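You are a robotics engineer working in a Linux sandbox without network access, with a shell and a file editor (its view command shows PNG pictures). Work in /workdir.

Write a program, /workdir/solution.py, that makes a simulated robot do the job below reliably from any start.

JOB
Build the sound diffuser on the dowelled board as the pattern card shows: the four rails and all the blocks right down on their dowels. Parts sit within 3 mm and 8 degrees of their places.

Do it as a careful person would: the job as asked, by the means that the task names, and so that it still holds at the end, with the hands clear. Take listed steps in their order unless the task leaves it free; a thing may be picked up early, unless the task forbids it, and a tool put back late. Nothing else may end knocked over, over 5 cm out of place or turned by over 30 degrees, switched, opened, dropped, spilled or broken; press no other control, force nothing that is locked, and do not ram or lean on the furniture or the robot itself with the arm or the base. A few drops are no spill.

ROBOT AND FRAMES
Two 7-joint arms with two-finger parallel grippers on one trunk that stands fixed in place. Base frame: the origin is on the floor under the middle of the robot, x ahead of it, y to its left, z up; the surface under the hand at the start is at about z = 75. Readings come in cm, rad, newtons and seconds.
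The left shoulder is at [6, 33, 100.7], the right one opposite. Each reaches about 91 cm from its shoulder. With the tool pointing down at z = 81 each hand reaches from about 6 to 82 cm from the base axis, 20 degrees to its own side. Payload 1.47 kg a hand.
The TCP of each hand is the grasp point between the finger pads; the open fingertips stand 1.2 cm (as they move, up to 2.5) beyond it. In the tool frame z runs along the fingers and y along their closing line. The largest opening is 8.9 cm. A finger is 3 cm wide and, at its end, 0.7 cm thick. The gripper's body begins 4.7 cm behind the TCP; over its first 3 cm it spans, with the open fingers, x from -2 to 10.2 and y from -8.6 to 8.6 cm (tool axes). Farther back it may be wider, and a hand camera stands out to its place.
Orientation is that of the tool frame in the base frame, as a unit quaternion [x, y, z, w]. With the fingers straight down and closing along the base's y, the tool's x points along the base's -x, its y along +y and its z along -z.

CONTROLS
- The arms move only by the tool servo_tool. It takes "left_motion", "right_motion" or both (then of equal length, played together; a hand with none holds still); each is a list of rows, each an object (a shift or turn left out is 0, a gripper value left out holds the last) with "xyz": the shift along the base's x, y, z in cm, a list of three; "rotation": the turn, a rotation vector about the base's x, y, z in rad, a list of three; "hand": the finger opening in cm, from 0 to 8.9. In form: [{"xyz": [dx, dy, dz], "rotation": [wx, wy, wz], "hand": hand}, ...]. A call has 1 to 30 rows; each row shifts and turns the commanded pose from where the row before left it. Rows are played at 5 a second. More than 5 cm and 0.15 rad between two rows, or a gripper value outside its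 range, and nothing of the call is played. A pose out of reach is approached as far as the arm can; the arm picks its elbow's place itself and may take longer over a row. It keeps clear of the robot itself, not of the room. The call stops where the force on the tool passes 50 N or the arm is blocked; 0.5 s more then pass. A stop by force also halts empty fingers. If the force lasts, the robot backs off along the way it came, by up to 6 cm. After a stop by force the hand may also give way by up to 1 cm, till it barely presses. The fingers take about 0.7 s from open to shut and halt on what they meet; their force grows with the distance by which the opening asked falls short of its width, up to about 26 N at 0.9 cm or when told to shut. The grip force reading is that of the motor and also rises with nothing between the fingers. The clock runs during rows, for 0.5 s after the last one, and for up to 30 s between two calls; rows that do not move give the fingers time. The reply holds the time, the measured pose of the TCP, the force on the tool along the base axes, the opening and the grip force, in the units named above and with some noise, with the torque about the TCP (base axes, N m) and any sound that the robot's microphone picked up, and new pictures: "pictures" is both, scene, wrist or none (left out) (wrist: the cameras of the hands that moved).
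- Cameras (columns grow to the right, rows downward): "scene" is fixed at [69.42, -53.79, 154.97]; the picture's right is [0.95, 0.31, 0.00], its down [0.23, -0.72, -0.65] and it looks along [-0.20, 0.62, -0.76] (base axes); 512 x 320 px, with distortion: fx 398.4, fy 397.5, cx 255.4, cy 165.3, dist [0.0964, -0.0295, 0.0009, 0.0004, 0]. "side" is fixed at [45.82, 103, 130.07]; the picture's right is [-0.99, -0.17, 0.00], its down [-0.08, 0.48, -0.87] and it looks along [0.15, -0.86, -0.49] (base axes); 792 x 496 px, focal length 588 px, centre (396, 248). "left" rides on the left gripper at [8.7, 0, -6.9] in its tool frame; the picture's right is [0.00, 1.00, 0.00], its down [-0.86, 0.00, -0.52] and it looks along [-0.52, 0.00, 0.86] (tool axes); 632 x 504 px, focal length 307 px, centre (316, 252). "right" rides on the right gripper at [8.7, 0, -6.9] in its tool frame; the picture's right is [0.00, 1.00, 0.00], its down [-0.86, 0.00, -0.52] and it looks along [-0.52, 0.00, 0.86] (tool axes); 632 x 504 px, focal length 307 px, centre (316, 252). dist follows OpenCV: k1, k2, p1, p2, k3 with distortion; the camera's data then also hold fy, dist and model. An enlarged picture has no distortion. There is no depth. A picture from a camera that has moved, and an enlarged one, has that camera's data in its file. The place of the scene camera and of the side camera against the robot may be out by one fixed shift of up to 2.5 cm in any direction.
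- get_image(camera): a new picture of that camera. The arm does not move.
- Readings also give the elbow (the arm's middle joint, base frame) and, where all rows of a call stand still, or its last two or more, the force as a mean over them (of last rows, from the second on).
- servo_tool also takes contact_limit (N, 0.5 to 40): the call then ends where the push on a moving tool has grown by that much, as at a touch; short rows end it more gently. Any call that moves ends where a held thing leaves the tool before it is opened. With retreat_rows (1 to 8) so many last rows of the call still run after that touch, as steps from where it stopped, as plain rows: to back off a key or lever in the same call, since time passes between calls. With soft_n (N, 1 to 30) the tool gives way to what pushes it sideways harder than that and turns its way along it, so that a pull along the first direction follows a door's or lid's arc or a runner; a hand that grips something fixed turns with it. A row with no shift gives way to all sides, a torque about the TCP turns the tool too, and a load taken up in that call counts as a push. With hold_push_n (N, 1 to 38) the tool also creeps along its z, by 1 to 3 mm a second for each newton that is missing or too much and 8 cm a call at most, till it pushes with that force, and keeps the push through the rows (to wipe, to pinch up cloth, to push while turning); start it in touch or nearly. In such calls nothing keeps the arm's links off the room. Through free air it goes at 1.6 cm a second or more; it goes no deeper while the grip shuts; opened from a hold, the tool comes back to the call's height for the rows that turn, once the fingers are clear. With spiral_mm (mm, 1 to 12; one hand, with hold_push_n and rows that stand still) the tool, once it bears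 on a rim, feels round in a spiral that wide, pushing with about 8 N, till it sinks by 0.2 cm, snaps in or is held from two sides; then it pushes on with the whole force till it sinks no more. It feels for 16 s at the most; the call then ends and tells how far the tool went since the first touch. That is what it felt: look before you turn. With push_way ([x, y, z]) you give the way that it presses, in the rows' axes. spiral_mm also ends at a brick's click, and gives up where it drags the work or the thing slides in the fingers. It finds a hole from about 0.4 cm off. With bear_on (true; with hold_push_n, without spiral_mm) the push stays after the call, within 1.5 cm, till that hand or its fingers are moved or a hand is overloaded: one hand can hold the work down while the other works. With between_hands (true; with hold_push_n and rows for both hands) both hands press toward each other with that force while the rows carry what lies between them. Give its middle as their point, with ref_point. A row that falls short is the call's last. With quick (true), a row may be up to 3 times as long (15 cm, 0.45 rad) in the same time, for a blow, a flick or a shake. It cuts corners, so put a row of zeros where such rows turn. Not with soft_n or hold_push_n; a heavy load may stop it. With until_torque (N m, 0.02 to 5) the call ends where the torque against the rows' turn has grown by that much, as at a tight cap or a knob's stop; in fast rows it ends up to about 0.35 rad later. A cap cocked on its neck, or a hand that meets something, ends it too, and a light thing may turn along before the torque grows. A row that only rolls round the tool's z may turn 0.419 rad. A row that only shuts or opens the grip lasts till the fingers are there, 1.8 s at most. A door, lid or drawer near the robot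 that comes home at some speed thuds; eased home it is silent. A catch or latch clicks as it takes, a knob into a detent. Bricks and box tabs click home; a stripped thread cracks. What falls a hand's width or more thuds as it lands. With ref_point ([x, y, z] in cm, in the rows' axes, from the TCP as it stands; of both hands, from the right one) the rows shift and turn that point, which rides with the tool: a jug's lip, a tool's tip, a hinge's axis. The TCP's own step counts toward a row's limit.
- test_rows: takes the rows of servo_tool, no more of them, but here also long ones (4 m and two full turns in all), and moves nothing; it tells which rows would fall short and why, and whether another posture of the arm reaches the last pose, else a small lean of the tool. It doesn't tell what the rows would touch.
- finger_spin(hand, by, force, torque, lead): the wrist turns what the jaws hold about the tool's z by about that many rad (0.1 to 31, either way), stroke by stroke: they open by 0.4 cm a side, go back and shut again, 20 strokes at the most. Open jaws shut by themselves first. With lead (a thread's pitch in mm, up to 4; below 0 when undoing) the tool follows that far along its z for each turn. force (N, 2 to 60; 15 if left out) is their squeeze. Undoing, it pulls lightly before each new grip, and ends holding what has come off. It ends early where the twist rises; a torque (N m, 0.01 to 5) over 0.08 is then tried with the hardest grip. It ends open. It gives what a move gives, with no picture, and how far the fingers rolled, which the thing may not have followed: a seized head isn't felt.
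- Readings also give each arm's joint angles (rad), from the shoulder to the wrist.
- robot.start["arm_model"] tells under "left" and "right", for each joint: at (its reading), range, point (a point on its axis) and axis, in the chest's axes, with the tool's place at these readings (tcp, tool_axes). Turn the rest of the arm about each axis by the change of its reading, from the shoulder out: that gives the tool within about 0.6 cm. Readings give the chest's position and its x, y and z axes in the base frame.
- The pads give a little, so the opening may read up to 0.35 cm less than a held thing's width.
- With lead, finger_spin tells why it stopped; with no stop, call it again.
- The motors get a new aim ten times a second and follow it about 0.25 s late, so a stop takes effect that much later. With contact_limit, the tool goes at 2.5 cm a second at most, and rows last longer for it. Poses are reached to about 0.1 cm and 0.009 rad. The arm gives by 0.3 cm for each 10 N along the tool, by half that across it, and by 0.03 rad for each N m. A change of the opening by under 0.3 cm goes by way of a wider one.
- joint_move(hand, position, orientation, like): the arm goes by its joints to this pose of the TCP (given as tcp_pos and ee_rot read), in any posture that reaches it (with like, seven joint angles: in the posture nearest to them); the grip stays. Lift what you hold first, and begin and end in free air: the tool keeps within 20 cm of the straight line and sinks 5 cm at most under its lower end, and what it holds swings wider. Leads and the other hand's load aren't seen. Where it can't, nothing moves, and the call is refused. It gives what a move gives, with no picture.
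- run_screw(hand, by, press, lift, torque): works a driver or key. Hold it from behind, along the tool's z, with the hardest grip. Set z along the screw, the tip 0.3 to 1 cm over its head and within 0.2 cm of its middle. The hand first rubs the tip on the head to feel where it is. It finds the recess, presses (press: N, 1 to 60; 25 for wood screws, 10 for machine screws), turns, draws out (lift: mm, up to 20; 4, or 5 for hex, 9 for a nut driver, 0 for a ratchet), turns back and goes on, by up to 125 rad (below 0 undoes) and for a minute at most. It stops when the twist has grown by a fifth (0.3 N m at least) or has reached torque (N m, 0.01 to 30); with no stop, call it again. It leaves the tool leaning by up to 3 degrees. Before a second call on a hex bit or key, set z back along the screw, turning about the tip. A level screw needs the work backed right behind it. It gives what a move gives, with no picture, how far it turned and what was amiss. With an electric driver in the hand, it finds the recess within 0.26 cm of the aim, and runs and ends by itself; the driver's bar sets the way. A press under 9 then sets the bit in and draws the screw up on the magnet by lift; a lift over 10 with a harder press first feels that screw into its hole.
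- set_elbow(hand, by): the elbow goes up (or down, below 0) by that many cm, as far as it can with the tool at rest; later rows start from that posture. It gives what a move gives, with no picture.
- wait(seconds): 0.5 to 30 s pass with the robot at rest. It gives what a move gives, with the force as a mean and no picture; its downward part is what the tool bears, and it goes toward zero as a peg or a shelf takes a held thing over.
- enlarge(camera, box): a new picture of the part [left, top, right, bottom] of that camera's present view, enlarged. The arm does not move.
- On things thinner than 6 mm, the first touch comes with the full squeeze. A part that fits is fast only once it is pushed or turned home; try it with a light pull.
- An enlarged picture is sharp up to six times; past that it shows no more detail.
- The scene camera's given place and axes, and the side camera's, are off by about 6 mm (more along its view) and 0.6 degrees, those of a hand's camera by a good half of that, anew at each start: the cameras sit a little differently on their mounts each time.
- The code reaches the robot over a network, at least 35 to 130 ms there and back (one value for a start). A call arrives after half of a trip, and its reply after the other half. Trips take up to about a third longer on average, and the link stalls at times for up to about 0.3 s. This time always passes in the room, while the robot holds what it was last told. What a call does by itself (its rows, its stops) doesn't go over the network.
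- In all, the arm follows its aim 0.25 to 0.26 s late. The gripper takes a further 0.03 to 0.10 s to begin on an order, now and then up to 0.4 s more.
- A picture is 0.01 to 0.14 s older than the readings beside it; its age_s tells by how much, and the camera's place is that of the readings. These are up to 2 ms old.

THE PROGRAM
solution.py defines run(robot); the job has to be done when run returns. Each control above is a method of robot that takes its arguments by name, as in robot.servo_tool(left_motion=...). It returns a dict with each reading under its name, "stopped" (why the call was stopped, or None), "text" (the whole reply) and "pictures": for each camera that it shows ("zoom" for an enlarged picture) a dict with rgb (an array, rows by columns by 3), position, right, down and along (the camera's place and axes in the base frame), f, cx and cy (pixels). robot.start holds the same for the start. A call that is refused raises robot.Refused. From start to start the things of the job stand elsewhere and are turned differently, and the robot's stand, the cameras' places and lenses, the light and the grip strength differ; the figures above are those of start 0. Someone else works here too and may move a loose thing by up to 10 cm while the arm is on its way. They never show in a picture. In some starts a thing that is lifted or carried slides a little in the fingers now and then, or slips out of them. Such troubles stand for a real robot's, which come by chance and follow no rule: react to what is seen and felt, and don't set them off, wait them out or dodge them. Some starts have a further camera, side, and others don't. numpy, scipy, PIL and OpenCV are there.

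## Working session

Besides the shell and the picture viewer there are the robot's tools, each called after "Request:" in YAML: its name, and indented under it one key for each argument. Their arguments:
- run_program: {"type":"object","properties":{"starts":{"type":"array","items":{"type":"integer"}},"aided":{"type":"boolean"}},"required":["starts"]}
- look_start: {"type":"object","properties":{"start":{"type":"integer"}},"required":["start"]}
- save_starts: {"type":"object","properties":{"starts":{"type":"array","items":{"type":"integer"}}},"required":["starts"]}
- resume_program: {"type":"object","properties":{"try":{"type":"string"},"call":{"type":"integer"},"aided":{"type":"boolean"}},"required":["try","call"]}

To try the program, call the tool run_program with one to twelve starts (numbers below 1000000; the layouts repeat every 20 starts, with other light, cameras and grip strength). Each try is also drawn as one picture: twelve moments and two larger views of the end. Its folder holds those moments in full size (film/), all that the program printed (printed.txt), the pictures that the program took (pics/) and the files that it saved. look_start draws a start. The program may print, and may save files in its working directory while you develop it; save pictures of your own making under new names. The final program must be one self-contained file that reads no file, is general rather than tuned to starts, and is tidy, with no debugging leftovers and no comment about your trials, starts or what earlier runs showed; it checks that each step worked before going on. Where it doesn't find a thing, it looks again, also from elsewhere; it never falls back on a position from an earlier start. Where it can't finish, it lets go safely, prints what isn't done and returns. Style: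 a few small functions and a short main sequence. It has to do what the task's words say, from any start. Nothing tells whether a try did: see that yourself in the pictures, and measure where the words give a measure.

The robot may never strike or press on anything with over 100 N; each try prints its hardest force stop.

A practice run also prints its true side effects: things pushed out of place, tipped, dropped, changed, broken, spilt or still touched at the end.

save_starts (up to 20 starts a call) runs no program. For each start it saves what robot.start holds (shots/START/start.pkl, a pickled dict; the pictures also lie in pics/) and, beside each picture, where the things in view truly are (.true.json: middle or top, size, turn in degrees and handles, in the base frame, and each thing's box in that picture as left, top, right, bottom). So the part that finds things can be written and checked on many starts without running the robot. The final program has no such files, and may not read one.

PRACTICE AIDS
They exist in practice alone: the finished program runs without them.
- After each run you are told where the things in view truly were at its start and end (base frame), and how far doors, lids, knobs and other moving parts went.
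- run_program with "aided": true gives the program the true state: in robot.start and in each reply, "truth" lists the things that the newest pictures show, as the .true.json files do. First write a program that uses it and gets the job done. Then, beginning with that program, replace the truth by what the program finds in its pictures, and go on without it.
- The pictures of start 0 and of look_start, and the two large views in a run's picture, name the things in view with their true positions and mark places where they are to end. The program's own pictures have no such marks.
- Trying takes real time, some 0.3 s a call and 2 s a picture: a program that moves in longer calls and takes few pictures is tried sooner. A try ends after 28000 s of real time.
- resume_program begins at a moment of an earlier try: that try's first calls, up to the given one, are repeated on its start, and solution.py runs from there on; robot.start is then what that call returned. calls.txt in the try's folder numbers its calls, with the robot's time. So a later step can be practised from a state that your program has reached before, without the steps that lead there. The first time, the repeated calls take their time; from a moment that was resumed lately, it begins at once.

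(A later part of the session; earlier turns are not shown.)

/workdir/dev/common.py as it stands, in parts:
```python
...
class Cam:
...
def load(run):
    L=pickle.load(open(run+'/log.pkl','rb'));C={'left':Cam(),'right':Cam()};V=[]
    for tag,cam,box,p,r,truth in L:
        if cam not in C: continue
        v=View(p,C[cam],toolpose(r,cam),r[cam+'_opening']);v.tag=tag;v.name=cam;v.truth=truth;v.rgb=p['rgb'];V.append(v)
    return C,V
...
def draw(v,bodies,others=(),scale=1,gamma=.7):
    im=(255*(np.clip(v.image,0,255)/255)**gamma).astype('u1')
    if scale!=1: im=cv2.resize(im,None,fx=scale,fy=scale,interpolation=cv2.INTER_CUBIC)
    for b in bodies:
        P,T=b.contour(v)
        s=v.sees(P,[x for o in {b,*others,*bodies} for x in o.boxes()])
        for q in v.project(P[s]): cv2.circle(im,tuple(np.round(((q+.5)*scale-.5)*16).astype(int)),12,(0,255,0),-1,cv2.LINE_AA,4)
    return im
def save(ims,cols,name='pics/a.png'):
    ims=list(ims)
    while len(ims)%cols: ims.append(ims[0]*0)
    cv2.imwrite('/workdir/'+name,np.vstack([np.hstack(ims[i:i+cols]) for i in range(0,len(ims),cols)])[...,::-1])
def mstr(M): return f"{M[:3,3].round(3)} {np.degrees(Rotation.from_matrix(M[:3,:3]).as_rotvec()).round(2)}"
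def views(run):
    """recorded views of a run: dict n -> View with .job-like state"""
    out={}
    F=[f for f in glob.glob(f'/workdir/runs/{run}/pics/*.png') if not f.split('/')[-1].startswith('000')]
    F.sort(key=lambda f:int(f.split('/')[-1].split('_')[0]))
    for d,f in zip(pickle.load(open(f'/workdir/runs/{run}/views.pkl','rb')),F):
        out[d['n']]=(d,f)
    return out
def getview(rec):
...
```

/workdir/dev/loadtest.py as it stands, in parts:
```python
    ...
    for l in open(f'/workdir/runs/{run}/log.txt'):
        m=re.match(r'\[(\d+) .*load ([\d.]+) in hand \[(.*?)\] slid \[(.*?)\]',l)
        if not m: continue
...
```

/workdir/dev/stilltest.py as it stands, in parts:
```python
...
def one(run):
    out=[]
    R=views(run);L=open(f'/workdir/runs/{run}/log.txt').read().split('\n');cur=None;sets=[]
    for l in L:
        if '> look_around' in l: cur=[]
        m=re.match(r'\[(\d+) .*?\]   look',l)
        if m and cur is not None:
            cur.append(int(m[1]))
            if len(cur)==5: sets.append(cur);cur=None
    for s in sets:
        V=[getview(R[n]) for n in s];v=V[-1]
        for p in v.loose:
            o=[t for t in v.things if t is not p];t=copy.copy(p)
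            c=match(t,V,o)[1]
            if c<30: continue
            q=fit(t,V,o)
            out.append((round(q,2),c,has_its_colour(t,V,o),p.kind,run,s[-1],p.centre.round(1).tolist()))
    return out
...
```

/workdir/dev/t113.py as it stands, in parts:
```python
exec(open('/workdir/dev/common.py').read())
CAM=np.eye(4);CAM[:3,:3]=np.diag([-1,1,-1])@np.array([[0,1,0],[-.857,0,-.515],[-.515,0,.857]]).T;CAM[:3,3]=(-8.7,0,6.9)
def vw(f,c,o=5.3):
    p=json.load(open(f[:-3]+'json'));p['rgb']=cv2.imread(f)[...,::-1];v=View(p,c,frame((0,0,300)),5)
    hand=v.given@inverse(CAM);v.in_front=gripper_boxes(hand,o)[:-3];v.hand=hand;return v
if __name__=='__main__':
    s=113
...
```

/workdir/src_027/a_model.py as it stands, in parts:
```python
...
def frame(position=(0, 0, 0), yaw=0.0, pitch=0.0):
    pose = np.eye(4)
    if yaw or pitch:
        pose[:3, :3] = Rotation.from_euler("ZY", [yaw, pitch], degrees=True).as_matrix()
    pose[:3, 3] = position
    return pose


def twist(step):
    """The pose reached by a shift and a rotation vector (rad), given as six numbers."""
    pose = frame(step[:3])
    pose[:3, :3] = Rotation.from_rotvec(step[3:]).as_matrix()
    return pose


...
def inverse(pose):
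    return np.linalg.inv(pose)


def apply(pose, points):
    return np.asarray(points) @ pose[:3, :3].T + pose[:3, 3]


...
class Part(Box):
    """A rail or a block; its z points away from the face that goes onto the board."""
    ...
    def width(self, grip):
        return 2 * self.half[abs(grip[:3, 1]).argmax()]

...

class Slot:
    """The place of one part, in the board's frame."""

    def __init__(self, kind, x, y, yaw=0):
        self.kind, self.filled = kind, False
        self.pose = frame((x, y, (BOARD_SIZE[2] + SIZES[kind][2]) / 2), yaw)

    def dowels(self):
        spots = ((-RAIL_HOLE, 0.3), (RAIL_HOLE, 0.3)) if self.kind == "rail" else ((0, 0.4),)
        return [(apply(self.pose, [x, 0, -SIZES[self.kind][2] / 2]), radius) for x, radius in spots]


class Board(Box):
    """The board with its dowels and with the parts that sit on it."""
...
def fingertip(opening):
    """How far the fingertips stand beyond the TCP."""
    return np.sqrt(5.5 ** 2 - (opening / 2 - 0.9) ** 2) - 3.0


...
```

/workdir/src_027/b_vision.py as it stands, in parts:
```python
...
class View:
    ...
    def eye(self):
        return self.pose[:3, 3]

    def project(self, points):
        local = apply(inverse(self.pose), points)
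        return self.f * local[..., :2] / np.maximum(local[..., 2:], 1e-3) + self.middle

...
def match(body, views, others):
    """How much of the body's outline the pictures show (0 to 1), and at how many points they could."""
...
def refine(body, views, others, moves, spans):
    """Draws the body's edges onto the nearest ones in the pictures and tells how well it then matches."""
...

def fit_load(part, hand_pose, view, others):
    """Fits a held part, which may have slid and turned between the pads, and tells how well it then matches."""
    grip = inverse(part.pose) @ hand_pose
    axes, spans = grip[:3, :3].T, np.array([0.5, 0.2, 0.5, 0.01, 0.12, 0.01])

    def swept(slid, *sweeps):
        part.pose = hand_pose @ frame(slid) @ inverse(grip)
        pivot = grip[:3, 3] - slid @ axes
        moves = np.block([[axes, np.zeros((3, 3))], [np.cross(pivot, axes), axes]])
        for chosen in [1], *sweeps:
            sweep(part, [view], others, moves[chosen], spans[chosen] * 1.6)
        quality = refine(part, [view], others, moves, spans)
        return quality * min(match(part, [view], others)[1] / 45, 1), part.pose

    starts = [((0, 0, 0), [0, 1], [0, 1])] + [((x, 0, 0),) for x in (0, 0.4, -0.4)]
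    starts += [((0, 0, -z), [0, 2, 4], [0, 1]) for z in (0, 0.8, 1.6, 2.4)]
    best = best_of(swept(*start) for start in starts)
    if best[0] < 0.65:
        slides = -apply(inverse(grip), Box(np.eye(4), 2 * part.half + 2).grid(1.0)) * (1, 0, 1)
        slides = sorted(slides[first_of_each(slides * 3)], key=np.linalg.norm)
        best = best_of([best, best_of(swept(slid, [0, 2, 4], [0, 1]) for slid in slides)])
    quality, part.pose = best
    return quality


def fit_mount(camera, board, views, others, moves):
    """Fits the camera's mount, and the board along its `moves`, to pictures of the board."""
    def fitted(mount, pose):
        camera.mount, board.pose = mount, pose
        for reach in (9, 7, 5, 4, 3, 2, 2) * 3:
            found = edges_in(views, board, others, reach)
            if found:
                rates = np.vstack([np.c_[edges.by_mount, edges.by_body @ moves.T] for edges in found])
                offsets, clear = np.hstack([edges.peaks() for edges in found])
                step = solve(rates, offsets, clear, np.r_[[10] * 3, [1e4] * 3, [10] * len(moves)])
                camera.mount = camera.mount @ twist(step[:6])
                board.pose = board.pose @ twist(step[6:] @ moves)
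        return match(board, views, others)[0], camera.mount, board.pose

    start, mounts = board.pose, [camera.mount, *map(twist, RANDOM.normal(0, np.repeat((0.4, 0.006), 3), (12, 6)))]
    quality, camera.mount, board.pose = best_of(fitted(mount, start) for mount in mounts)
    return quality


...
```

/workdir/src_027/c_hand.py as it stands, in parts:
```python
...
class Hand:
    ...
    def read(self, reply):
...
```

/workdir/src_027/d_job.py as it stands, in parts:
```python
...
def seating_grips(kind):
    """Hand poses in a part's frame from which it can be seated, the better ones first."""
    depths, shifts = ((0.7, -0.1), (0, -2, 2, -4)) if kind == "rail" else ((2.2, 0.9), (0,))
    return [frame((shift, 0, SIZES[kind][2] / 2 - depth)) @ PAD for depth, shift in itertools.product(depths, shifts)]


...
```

View /workdir/pics/a.png

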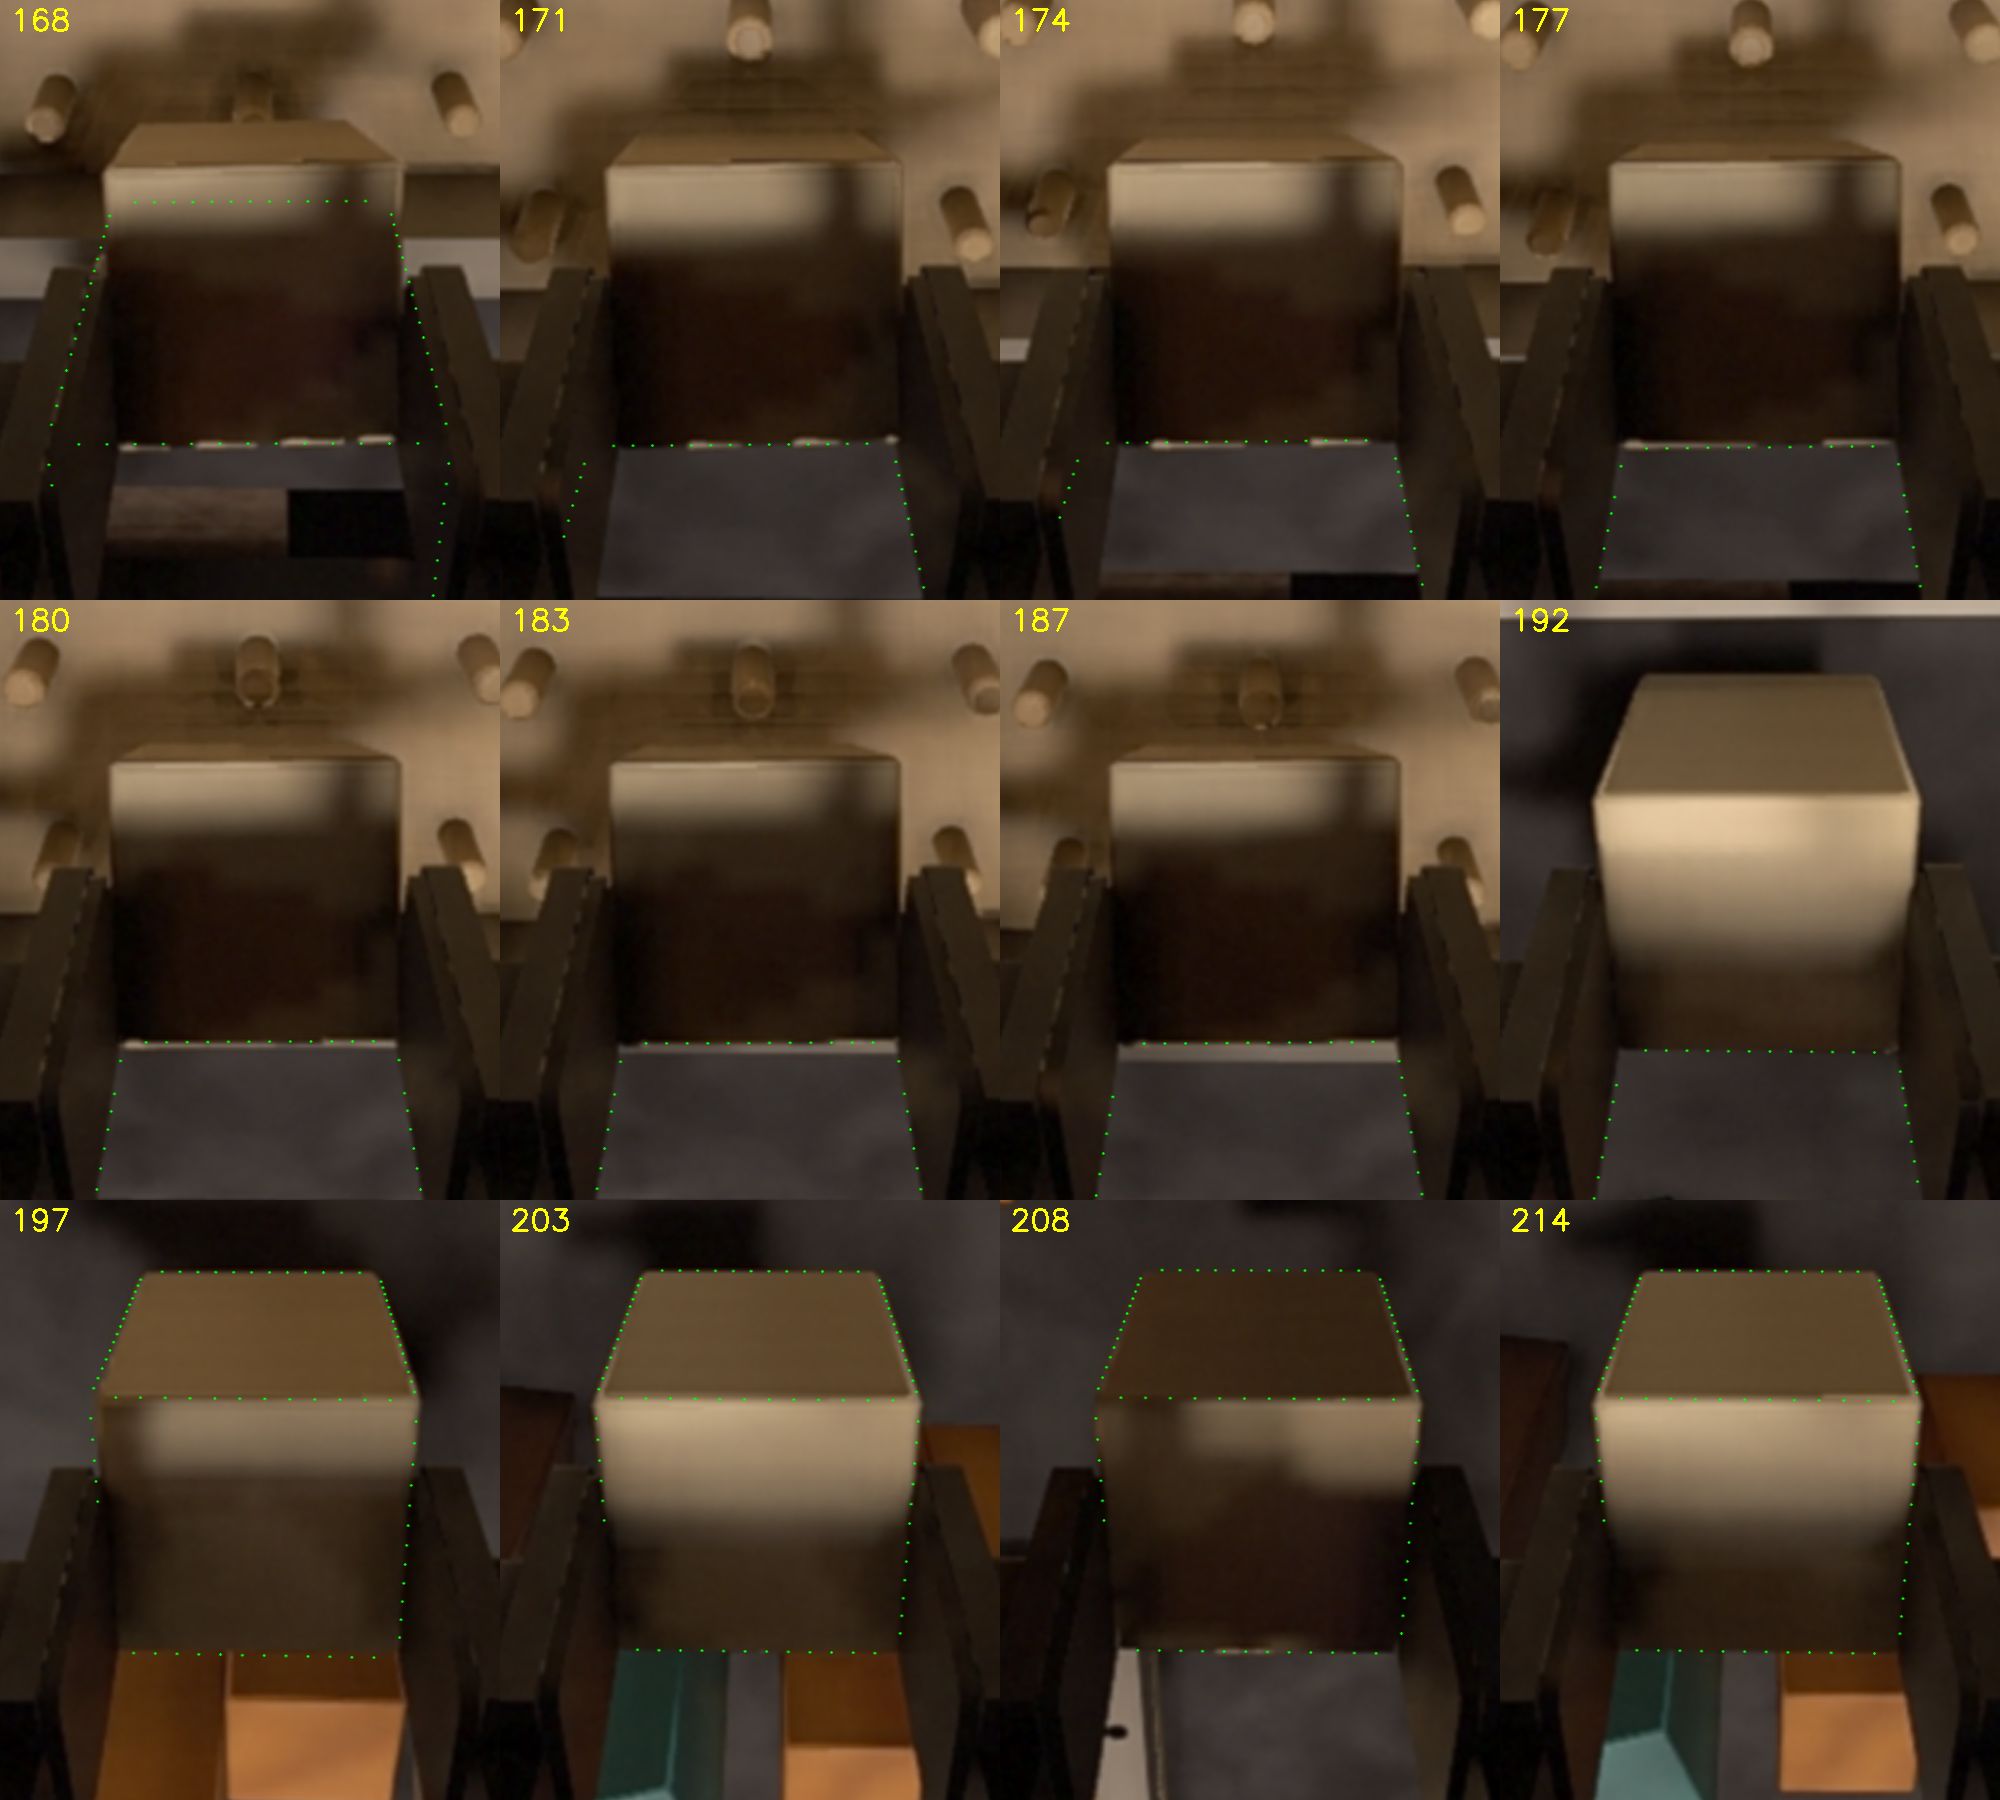

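```bash
cd /workdir && ls runs/*/views.pkl | wc -l; ls runs/*/views.pkl | cut -d/ -f2 | tr '\n' ' '; nproc; sed -n 560,730p solution.py
```

```text
52
006_start0 006_start13 009_start0 009_start13 009_start2 009_start3 013_start0 013_start1 013_start13 013_start2 013_start3 013_start4 013_start5 013_start7 016_start0 016_start1 016_start13 016_start7 017_start0 017_start1 018_start1 019_start24 019_start25 019_start27 019_start33 020_start28 020_start29 020_start31 020_start32 020_start34 020_start36 021_start37 021_start38 021_start40 021_start41 021_start42 021_start43 021_start46 021_start50 021_start55 021_start59 021_start68 021_start89 022_start41 022_start43 022_start63 022_start72 022_start78 022_start94 024_start63 025_start63 026_start63 2
        best_yaw[score > best] = yaw
        best = np.maximum(best, score)
    peaks = np.argwhere((best == cv2.dilate(best, np.ones((9, 9)))) & (best > 0.03))
    peaks = sorted(map(tuple, peaks), key=lambda peak: -best[peak])[:count]
    return [frame((xs[i + pad], ys[j + pad], body.centre[2]), best_yaw[i, j]) for i, j in peaks]


def shade(colours):
    """Brightness, red over green and green over blue, on a log scale."""
    return np.log(colours + 8.0) @ [[0.1, 1, 0], [0.1, -1, 1], [0.1, 0, -1]]


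def colours_at(points, views, others):
    """The colours at those of the points that are in sight, for each picture."""
    boxes = [box for other in others for box in other.boxes()]
    return [view.sample(view.project(points[None]))[0, view.sees(points, boxes)] for view in views]


def has_its_colour(part, views, others):
    turn = part.uppermost()
    points = part.extents(turn) / 2 * list(itertools.product((-0.5, 0, 0.5), (-0.5, 0, 0.5), [1]))
    return any(np.linalg.norm(shade(np.median(colours, 0)) - SHADES[part.kind]) < 0.3
               for colours in colours_at(apply(part.pose @ turn, points), views, others) if len(colours) > 2)


def lightness_of_top(part, views, others):
    """How light the middle of the block's top is against its surround: well under NO_HOLE for the dowel hole."""
    spot = np.vstack([ring((0, 0, part.half[2]), radius, np.arange(12) * np.pi / 6)[0] for radius in (0.22, 0.65)])
    facing = [view for view in views if unit(view.eye - apply(part.pose, spot[0])) @ part.pose[:3, 2] > 0.4]
    shares = collections.defaultdict(list)
    for shift in itertools.product((-0.2, 0, 0.2), (-0.2, 0, 0.2), [0]):
        for view, colours in zip(facing, colours_at(apply(part.pose, spot + shift), facing, others)):
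            if len(colours) == 24:
                shares[view].append(np.median(colours[:12].sum(1)) / (colours[12:].sum(1).min() + 1))
    return np.median([*map(min, shares.values())]) if shares and part.kind != "rail" else NO_HOLE


class Faces:
    """Tells how well rectangles in space match the lit face of a part in one picture."""

    def __init__(self, view, kind):
        gap = shade(view.image) - SHADES[kind] - (-0.08, 0.03, 0.04)
        self.view, self.likeness = view, np.exp(-np.square(gap / 0.23).sum(2))
        slope = cv2.Sobel(view.image, -1, 1, 0, scale=0.25) + 1j * cv2.Sobel(view.image, -1, 0, 1, scale=0.25)
        field = (slope ** 2).sum(2) / (np.linalg.norm(view.image, axis=2) + 35) ** 2
        self.field = field / (abs(field) + 0.005)

    def pixels(self, points):
        return ((self.view.project(points) + 0.5) @ [1, 1j]).astype(np.complex64)

    @staticmethod
    def at(image, pixels):
        columns, rows = pixels.real.astype(int), pixels.imag.astype(int)
        inside = (columns > 0) & (columns < image.shape[1]) & (rows > 0) & (rows < image.shape[0])
        return image.take(rows * image.shape[1] + columns, mode="clip") * inside

    def colour(self, points):
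        return self.at(self.likeness, self.pixels(points))

    def score(self, corners, blur):
        field, starts = blurred(self.field, blur), self.pixels(corners)
        sides, middle = np.roll(starts, 1, 1) - starts, starts.mean(1, keepdims=True)
        lines = sum(self.at(field, starts + share * sides) for share in (0.15, 0.38, 0.62, 0.85))
        lines = -(lines * sides.conj() ** 2).real / (abs(sides) ** 2 + 1)
        colour = self.at(self.likeness, middle + 0.65 * (starts - middle)).mean(1)
        return np.sqrt(np.maximum(lines, 0)).mean(1) ** 2 * np.sqrt(colour)


class Relief:
    """The heights of the known things round a spot: the least and the greatest near each place."""

    def __init__(self, things, spot):
        self.corner, steps = spot[:2] - 200 * CELL, np.arange(400) * CELL
        ground = np.stack(np.meshgrid(steps, steps, [TABLE], indexing="ij"), -1)[:, :, 0] + (*self.corner, 0)
        heights = ground[..., 2].copy()
        for box in (box for thing in things for box in thing.solids()):
            near = abs(ground - box.centre).max(2) < np.linalg.norm(box.half) + box.centre[2] - TABLE
            enter, leave = box.crossing(ground[near], ground[near] + (0, 0, 1))
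            heights[near] = np.maximum(heights[near], TABLE + leave * (enter < leave))
        self.heights = np.stack([cv2.erode(heights, np.ones((5, 5))), cv2.dilate(heights, np.ones((9, 9)))])

    def under(self, points):
        """The most and the least room under the points."""
        cells = np.clip((points[..., :2] - self.corner) / CELL, 0, 399).astype(int)
        return points[..., 2] - self.heights[:, cells[..., 0], cells[..., 1]]


def agreed(scores):
    """The geometric mean over the pictures that give the better scores."""
    best = np.sort(scores, 0)[-max(len(scores) // 2, min(len(scores), 3)):]
    return best.prod(0) ** (1 / len(best))


def first_guesses(faces, spot, height):
    """Middles, yaws, pitches and rolls of upper faces round the spot, most of them where the colour fits."""
    middles = RANDOM.uniform(-1, 1, (400000, 3)) * (22, 22, 1) + (*spot[:2], 0.5)
    middles[:, 2] = TABLE + height + 6 * np.maximum(middles[:, 2], 0) ** 2
    odds = agreed([face.colour(middles) for face in faces]) ** 2 + 1e-9
    middles = RANDOM.choice(middles, 100000, p=odds / odds.sum())
    angles = RANDOM.triangular(-55, 0, 55, (len(middles), 2)) * RANDOM.choice((0, 0.3, 1), (len(middles), 2))
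    return np.c_[middles, RANDOM.uniform(-90, 90, len(middles)), angles]


def settle(guesses, axes, half, relief, drop):
    """Lifts the guesses out of the known things, may drop some onto those, and tells how far one side hovers."""
    steps = (np.linspace(-length, length, int(length) + 2) for length in half[:2])
    underside = np.array(list(itertools.product(*steps, [-2 * half[2]])))
    most, least = relief.under(underside @ axes.swapaxes(1, 2) + guesses[:, None, :3])
    falls = np.minimum(most.min(1), 0), most.min(1), least.min(1)
    fall = np.choose(RANDOM.integers(3, size=len(guesses)) * drop, falls)
    guesses[:, 2] -= fall
    along = underside[:, half[:2].argmax()]
    return np.maximum(np.maximum(least[:, along >= 0].min(1), least[:, along <= 0].min(1)) - fall, 0)


def first_of_each(rows):
    return np.sort(np.unique(np.rint(rows), axis=0, return_index=True)[1])


def hunt(kind, turn, views, others, spot):
    """The likeliest poses near the spot of a fallen part whose uppermost face is the z side of `turn`."""
    half, faces = Part(kind, turn).extents(turn) / 2, [Faces(view, kind) for view in views]
    guesses, relief = first_guesses(faces, spot, 2 * half[2]), Relief(others, spot)
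    for spread in 1, 0.8, 0.6, 0.45, 0.3, 0.2, 0.15, 0.1:
        axes = Rotation.from_euler("ZYX", guesses[:, 3:], degrees=True).as_matrix()
        borne = np.exp(-np.square(settle(guesses, axes, half, relief, spread == 1) / (0.5 + spread)))
        corners = half * CORNERS[[1, 3, 7, 5]] * (1, 1, 0) @ axes.swapaxes(1, 2) + guesses[:, None, :3]
        score = agreed([face.score(corners, 1 + 3 * spread) for face in faces])
        order = np.argsort([-score * (0.3 + borne), -score])[:, :6000].T.ravel()
        order = order[first_of_each(guesses[order] / (1.5, 1.5, 2, 30, 30, 30))]
        middles = guesses[order, :3] - half[2] * axes[order, :, 2]
        free = np.min([box.distance(middles) for other in others for box in other.boxes()], 0) > half.min() / 2
        order, middles = order[free][:400], middles[free][:400]
        steps = RANDOM.normal(0, spread, (40, len(order), 6)) * (0.7, 0.7, 0.7, 8, 10, 10)
        guesses = np.vstack([guesses[order], *(guesses[order] + steps)])
    chosen = np.union1d(first_of_each(middles / 4)[:16], np.arange(len(order))[:6])
    return [frame(middles[i]) @ twist(np.r_[0, 0, 0, Rotation.from_matrix(axes[order[i]]).as_rotvec()]) @ turn.T
            for i in chosen]


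def card_cells(view, board):
    """The shades and the pose of the 4 x 4 coloured cells that stand tilted behind the board."""
    plane, steps, pad = frame(board.centre + (21, 0, 5), pitch=-30), np.arange(-24, 24, CELL), 40
    grid = apply(plane, np.stack(np.meshgrid(steps, steps, [0], indexing="ij"), -1)[:, :, 0])
    shades = shade(view.sample(view.project(grid)))
    shades[~view.sees(grid.reshape(-1, 3)).reshape(grid.shape[:2])] = 0
    beside_numbers = np.zeros((13, 11))
    beside_numbers[[0, 1, -2, -1]] = 1 / 44
    gaps = np.linalg.norm(shades[:, :, None] - [SHADES[colour] for colour in COLOURS], axis=-1)
    gaps, shades = (cv2.filter2D(image.astype(np.float32), -1, beside_numbers) for image in (gaps, shades))
    lattice = np.array(list(itertools.product(np.arange(4) - 1.5, np.arange(4) - 1.5, [0])))
    fits, span = [], len(steps) - 2 * pad
    for size, yaw in itertools.product(np.arange(3.0, 3.9, 0.2), range(-12, 13, 4)):
        cells = np.rint(apply(frame(yaw=yaw), size * lattice)[:, :2] / CELL).astype(int) + pad
        cost = np.sort(np.stack([gaps[i:i + span:2, j:j + span:2] for i, j in cells], -1))[..., :4].mean((2, 3))
        shift = 2 * np.array(np.unravel_index(cost.argmin(), cost.shape))
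        fits.append((cost.min(), shades[tuple((cells + shift).T)], plane @ frame((*steps[shift + pad], 0), yaw)))
    return min(fits, key=lambda one: one[0])[1:]


def read_card(view, board):
    """The card's pattern (rows away from the robot, columns to the left) and its stand; None where it is unclear."""
    shades, pose = card_cells(view, board)
    colours = np.repeat(COLOURS, 4)
    gaps = shades[:, None] - shades.mean(0) - [SHADES[colour] for colour in colours]
    gaps = np.linalg.norm(gaps - gaps.mean((0, 1)), axis=-1)
    cells, chosen = linear_sum_assignment(gaps ** 2)
    if (gaps[cells, chosen] > np.minimum(gaps.min(1), 0.22)).any():
        return None
    return colours[chosen].reshape(4, 4).tolist(), Box(pose @ frame((1, 0, -4)), (21, 19, 9))
```

```bash
cd /workdir && cat > dev/loadset.py <<'E'
exec(open('/workdir/dev/common.py').read())
import re,os
def loadset(pattern=('019','020','021','022','024','025','026')):
    out=[]
    for f in sorted(glob.glob('/workdir/runs/*/views.pkl')):
        run=f.split('/')[-2]
        if run[:3] not in pattern: continue
        R=views(run)
        for l in open(f'/workdir/runs/{run}/log.txt'):
            m=re.match(r'\[(\d+) .*load ([\d.]+) in hand \[(.*?)\] slid \[(.*?)\]',l)
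            if m and int(m[1]) in R: out.append((run,int(m[1]),R[int(m[1])],float(m[2]),np.array(m[3].split(),float),np.array(m[4].split(),float)))
    return out
if __name__=='__main__':
    L=loadset();print(len(L),collections.Counter(x[2][0]['load'][0] for x in L))
    T=[]
    for x in L[::len(L)//12][:12]:
        v=getview(x[2]);im=(255*(np.clip(v.image,0,255)/255)**.45).astype('u1');im=cv2.resize(im,None,fx=2,fy=2,interpolation=cv2.INTER_CUBIC)
        o=v.load.width(inverse(v.load.pose)@v.hand);tip=fingertip(o)
        for a,b in itertools.product((-1.5,1.5),(-1,1)):
            for q in v.project(apply(v.hand,[(a,b*o/2,z) for z in np.arange(-tip,4,.5)])): cv2.circle(im,tuple(np.round(((q+.5)*2-.5)*16).astype(int)),20,(0,255,0),-1,cv2.LINE_AA,4)
        im=im[450:1000,400:870].copy();cv2.putText(im,f'{x[0]} {x[1]} {v.d["opening"]}',(5,20),0,.6,(255,255,0),1);T.append(im)
    save(T,4)
E
python3 dev/loadset.py
```

```text
1404 Counter({'rail': 364, 'brown': 296, 'teal': 270, 'cream': 237, 'orange': 237})
```

View /workdir/pics/a.png

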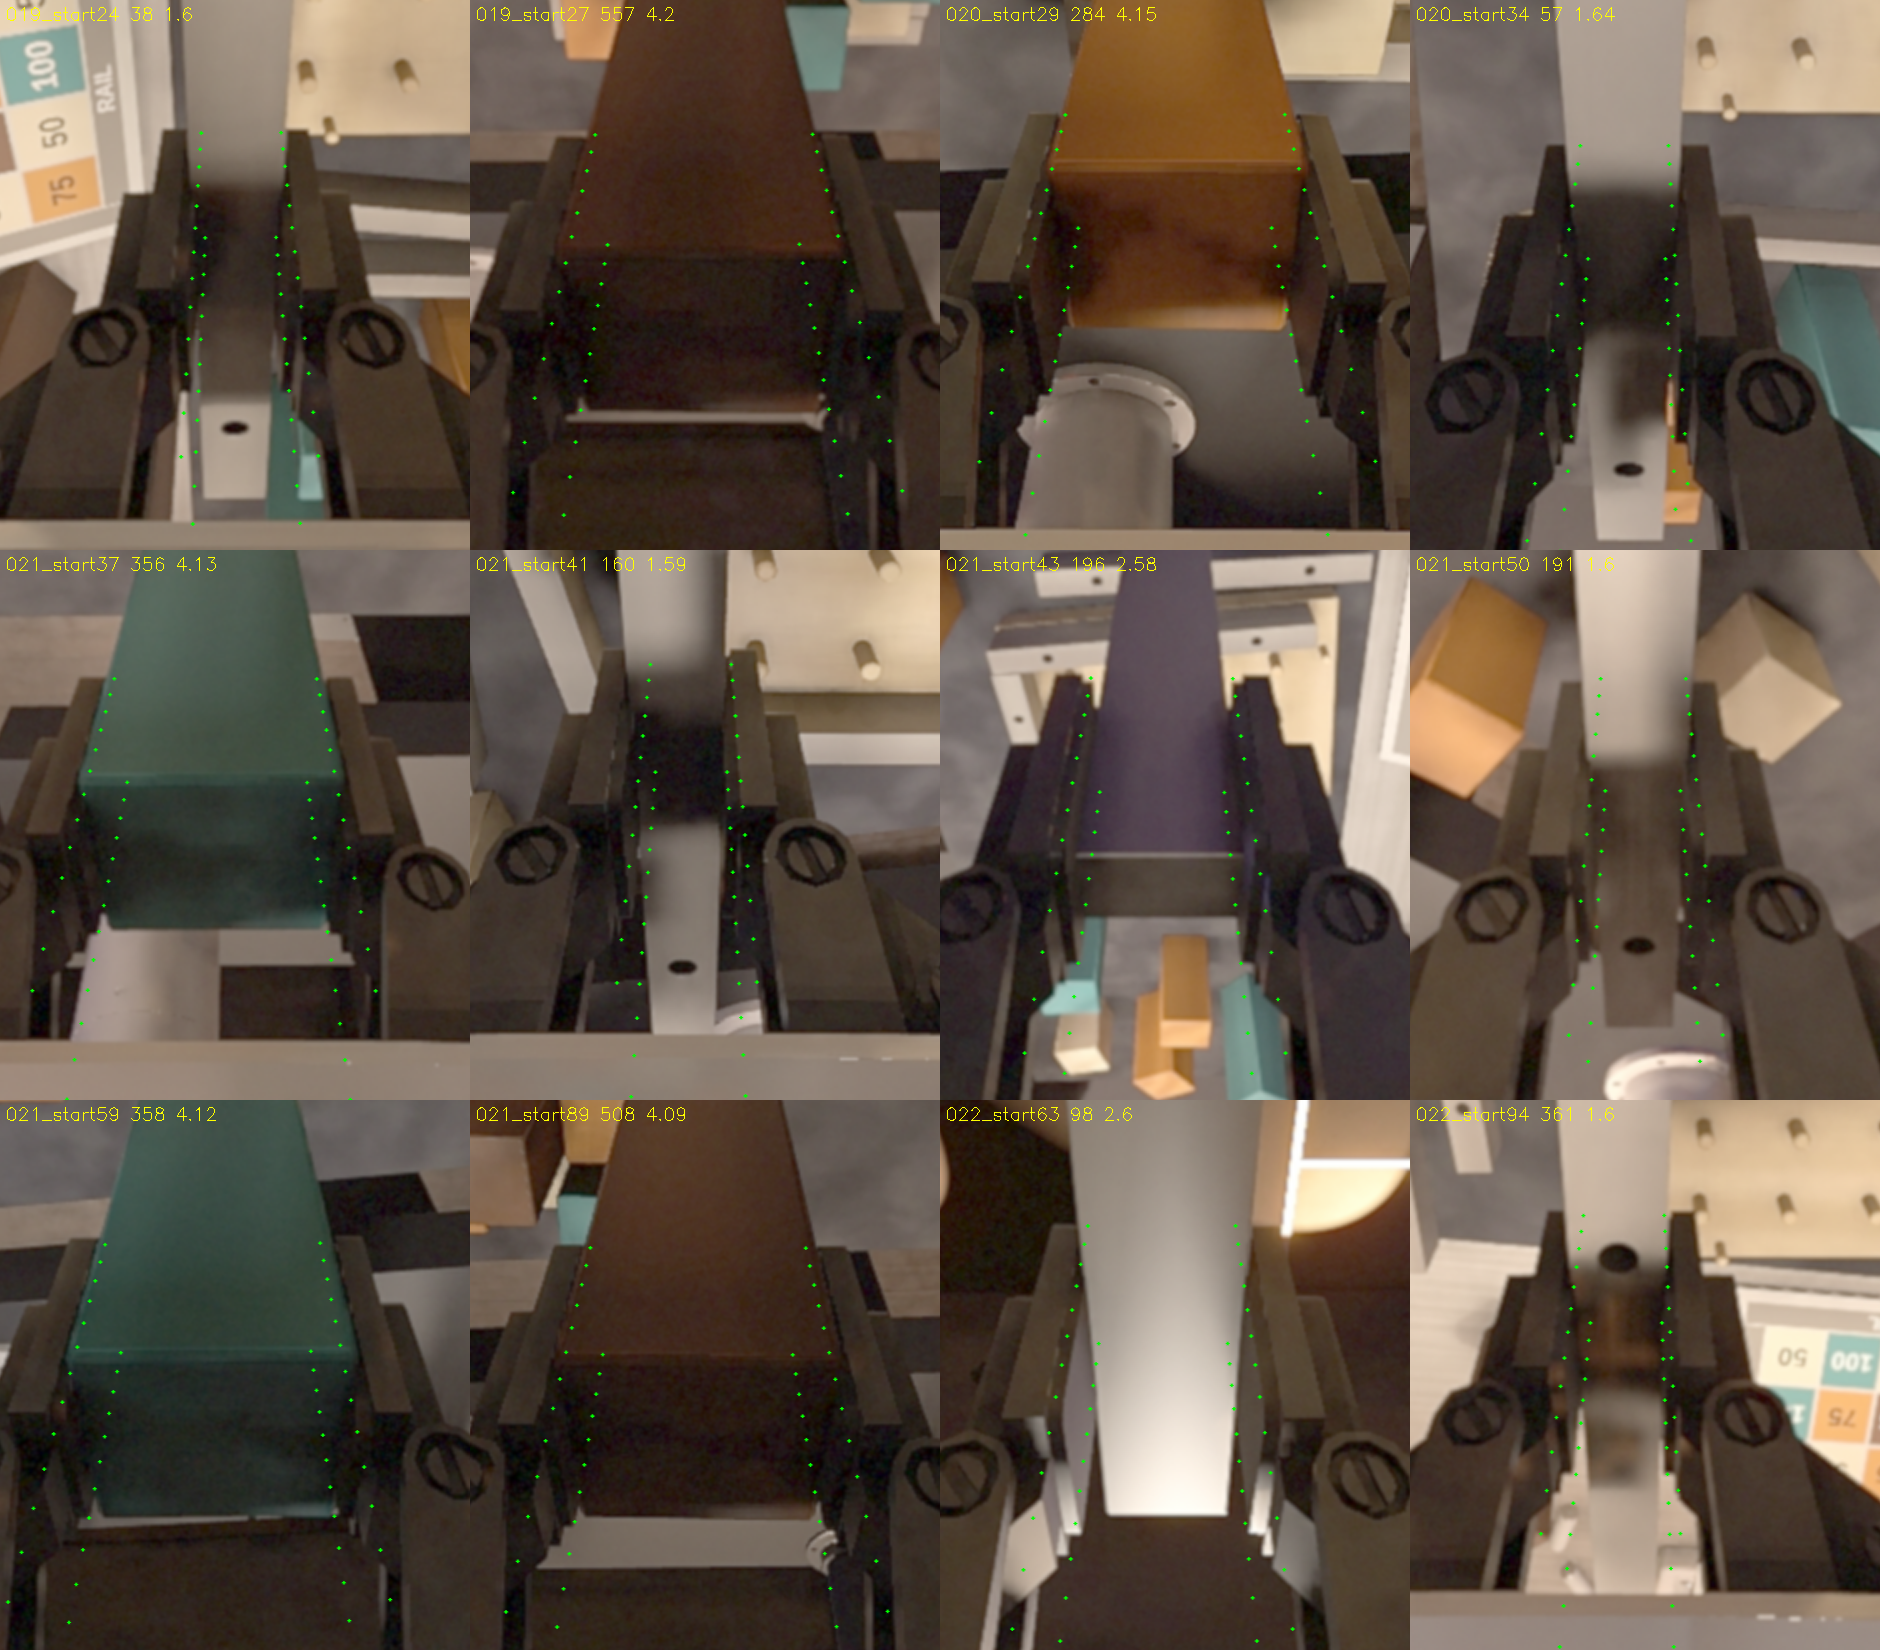

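```bash
cd /workdir && cp -r src src_028_backup 2>/dev/null; diff -r src src_027 && echo src_same
python3 - <<'E'
import re
p='/workdir/src/b_vision.py';s=open(p).read()
old=s[s.index('def fit_load('):s.index('def fit_mount(')]
open('/workdir/dev/old_fit_load.py','w').write(old.replace('def fit_load','def old_fit_load'))
new=old.replace('''        quality = refine(part, [view], others, moves, spans)
        return quality * min(match(part, [view], others)[1] / 45, 1), part.pose
''','''        refine(part, [view], others, moves, spans)
        quality, points = match(Held(part, hand_pose), [view], others)
        return quality * min(points / 45, 1), part.pose
''')
assert new!=old
s=s.replace(old,new);open(p,'w').write(s)
p='/workdir/src/a_model.py';s=open(p).read()
s=s.replace('''class Slot:
''','''class Held(Part):
    """A part in a hand, without those stretches of its edges that the fingers' own could be taken for."""

    def __init__(self, part, hand_pose):
        super().__init__(part.kind, part.pose)
        self.hand_pose = hand_pose

    def contour(self, view):
        points, tangents = super().contour(view)
        x, _, z = apply(inverse(self.hand_pose), points).T
        doubtful = (abs(x) < 2.5) & (z > -2.6) & (abs(tangents @ self.hand_pose[:3, 2]) > 0.8)
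        return points[~doubtful], tangents[~doubtful]


class Slot:
''');open(p,'w').write(s)
E
python3 dev/t113.py
cat > dev/loadtest2.py <<'E'
__name__='x';exec(open('/workdir/dev/loadset.py').read());exec(open('/workdir/dev/old_fit_load.py').read())
cv2.setNumThreads(1)
L=loadset();k,n=int(sys.argv[1]),int(sys.argv[2]);R=[]
for x in L[k::n]:
    v=getview(x[2]);others=[t for t in v.things if t is not v.load];p0=v.load.pose;row=[x[0],x[1],v.load.kind,inverse(v.hand)@p0]
    for f in old_fit_load,fit_load:
        v.load.pose=p0;t=time.process_time();q=f(v.load,v.hand,v,others);row.append((q,inverse(v.hand)@v.load.pose,time.process_time()-t))
    R.append(row)
pickle.dump(R,open(f'/tmp/lt2_{k}.pkl','wb'))
E
(OMP_NUM_THREADS=1 timeout 560 python3 dev/loadtest2.py 0 2 & OMP_NUM_THREADS=1 timeout 560 python3 dev/loadtest2.py 1 2; wait); ls -la /tmp/lt2_*
```

```text
src_same
0.9816145736753471 [-0.086 -0.139 -1.036] [ 0.22 -0.29  0.44]
168 hand [45.483 11.3   87.294] [  -0.87    0.22 -179.03] q 0.67 in hand [-0.266 -0.067 -0.89 ] [-0.1  -2.62 -1.17]
171 hand [46.724 11.274 85.15 ] [   2.48    0.18 -179.05] q 0.63 in hand [-0.48  -0.055 -0.977] [-0.26  1.48 -0.39]
174 hand [46.793 11.37  86.075] [   2.22    0.07 -179.15] q 0.64 in hand [-0.528 -0.05  -0.962] [-0.11  1.5   0.16]
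177 hand [47.294 11.332 86.124] [   2.23    0.09 -179.16] q 0.62 in hand [-2.059  0.082  1.539] [0.14 1.41 0.21]
180 hand [47.987 11.439 85.701] [   1.64    0.57 -179.16] q 0.64 in hand [-0.528 -0.023 -0.982] [0.68 1.6  0.59]
183 hand [48.236 11.34  85.663] [   0.99    0.41 -179.19] q 0.66 in hand [ 0.022 -0.065 -2.101] [ 1.01 12.49  0.54]
187 hand [48.408 11.483 85.888] [   3.04    0.81 -179.1 ] q 0.66 in hand [ 0.275 -0.016 -2.101] [ 1.17 10.85  0.73]
192 hand [53.621 23.968 85.464] [-5.97  5.69 90.85] q 0.62 in hand [-1.864 -0.3   -3.14 ] [0.9  0.67 0.65]
197 hand [47.671 23.891 88.33 ] [ 1.54 -3.05 90.95] q 0.96 in hand [-0.629 -0.008 -4.191] [ 1.28 -6.87 -0.14]
203 hand [53.65  25.381 92.916] [-3.47  2.31 90.93] q 0.97 in hand [-0.646 -0.008 -4.183] [ 1.08 -6.65 -0.42]
208 hand [ 38.515 -12.034  91.096] [-3.63  2.7  90.97] q 0.80 in hand [-0.677 -0.001 -4.148] [ 1.13 -6.7  -0.29]
214 hand [53.637 27.07  93.394] [-3.16  2.75 91.02] q 0.94 in hand [-0.651 -0.014 -4.171] [ 0.98 -6.59 -0.58]
Still running in the background as job /tmp/bash_jobs.1000/04b25b73763f (pid 9903).
```

```bash
cd /workdir && kill -- -$(cat /tmp/bash_jobs.1000/04b25b73763f/pid) 2>/dev/null; sleep 1; ls -la /tmp/lt2_* 2>/dev/null; cat > dev/t113b.py <<'E'
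__name__='x';exec(open('/workdir/dev/t113.py').read())
c=Cam();c.mount=twist(np.r_[-0.086,-0.139,-1.036,np.radians([.22,-.29,.44])])
b=Board(frame((52.1,9.4,75.9),1));T=[]
for n in (168,171,177,183,187,192):
    v=vw(f'/workdir/runs/028_start113/pics/{n}_left.png',c,4.0);R=[]
    for x,z,a in itertools.product((-1,-.5,0,.5),(-3,-3.5,-4,-4.5),(-8,0,8,16,24)):
        p=Part('cream',v.hand@frame((x,0,z),0,a));q=refine(p,[v],[b],np.eye(6),np.array([0.5, 0.2, 0.5, 0.01, 0.12, 0.01]));q=refine(p,[v],[b],np.eye(6),np.array([0.5, 0.2, 0.5, 0.01, 0.12, 0.01]))
        R.append((q,p))
    q,p=max(R,key=lambda r:r[0]);print(n,q,match(p,[v],[b]),match(Held(p,v.hand),[v],[b]),mstr(inverse(v.hand)@p.pose))
    im=draw(v,[p],scale=3)[600:1300,650:1250].copy();T.append(im)
    p=Part('cream',v.hand@inverse(seating_grips('cream')[0]));q=fit_load(p,v.hand,v,[b]);print('   fit',q,match(p,[v],[b]),match(Held(p,v.hand),[v],[b]),mstr(inverse(v.hand)@p.pose))
    im=draw(v,[Held(p,v.hand)],scale=3)[600:1300,650:1250].copy();T.append(im)
save(T[:8],4)
E
python3 dev/t113b.py
```

```text
168 0.5907214574893064 (0.5907214574893064, 79) (0.5854742966878873, 78) [ 0.524 -0.069 -4.491] [ 0.32 -7.13 -0.19]
   fit 0.6676553422003053 (0.7035682587785289, 94) (0.6676553422003053, 64) [-0.269 -0.068 -0.888] [-0.08 -2.61 -1.17]
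171 0.5208999975584447 (0.5208999975584447, 80) (0.49461261448386595, 73) [-0.474 -0.032 -4.222] [-0.31 24.95  0.71]
   fit 0.6185744796320796 (0.6185744796320796, 100) (0.6185744796320796, 100) [-2.038  0.08   2.731] [0.43 3.32 0.36]
177 0.504523656246337 (0.504523656246337, 88) (0.46893173042270875, 72) [ 0.241 -0.042 -2.68 ] [ 0.32  6.63 -0.25]
   fit 0.6202637002464723 (0.6096702036217297, 101) (0.6202637002464723, 88) [-0.532 -0.05  -0.959] [-0.1   2.22  0.41]
183 0.5352501781657338 (0.5352501781657338, 80) (0.5352501781657338, 80) [-0.045 -0.072 -4.657] [ 0.53 -8.87 -0.18]
   fit 0.6356356378806673 (0.5703912082438668, 84) (0.6356356378806673, 69) [ 0.469 -0.046 -2.446] [0.4  9.75 0.16]
187 0.5636552105915834 (0.5636552105915834, 83) (0.5636552105915834, 83) [-0.034 -0.042 -4.538] [ 0.23 -6.11 -0.54]
   fit 0.6497571433651937 (0.6401949215640304, 93) (0.6497571433651937, 73) [ 0.267 -0.034 -2.141] [0.23 7.93 0.16]
192 0.9713814847263289 (0.9713814847263289, 81) (0.9713814847263289, 81) [-0.635 -0.02  -4.169] [ 1.04 -7.7  -0.69]
   fit 0.9222187472552787 (0.9222187472552787, 82) (0.9222187472552787, 82) [-0.635 -0.013 -4.17 ] [ 0.98 -7.72 -0.34]
```

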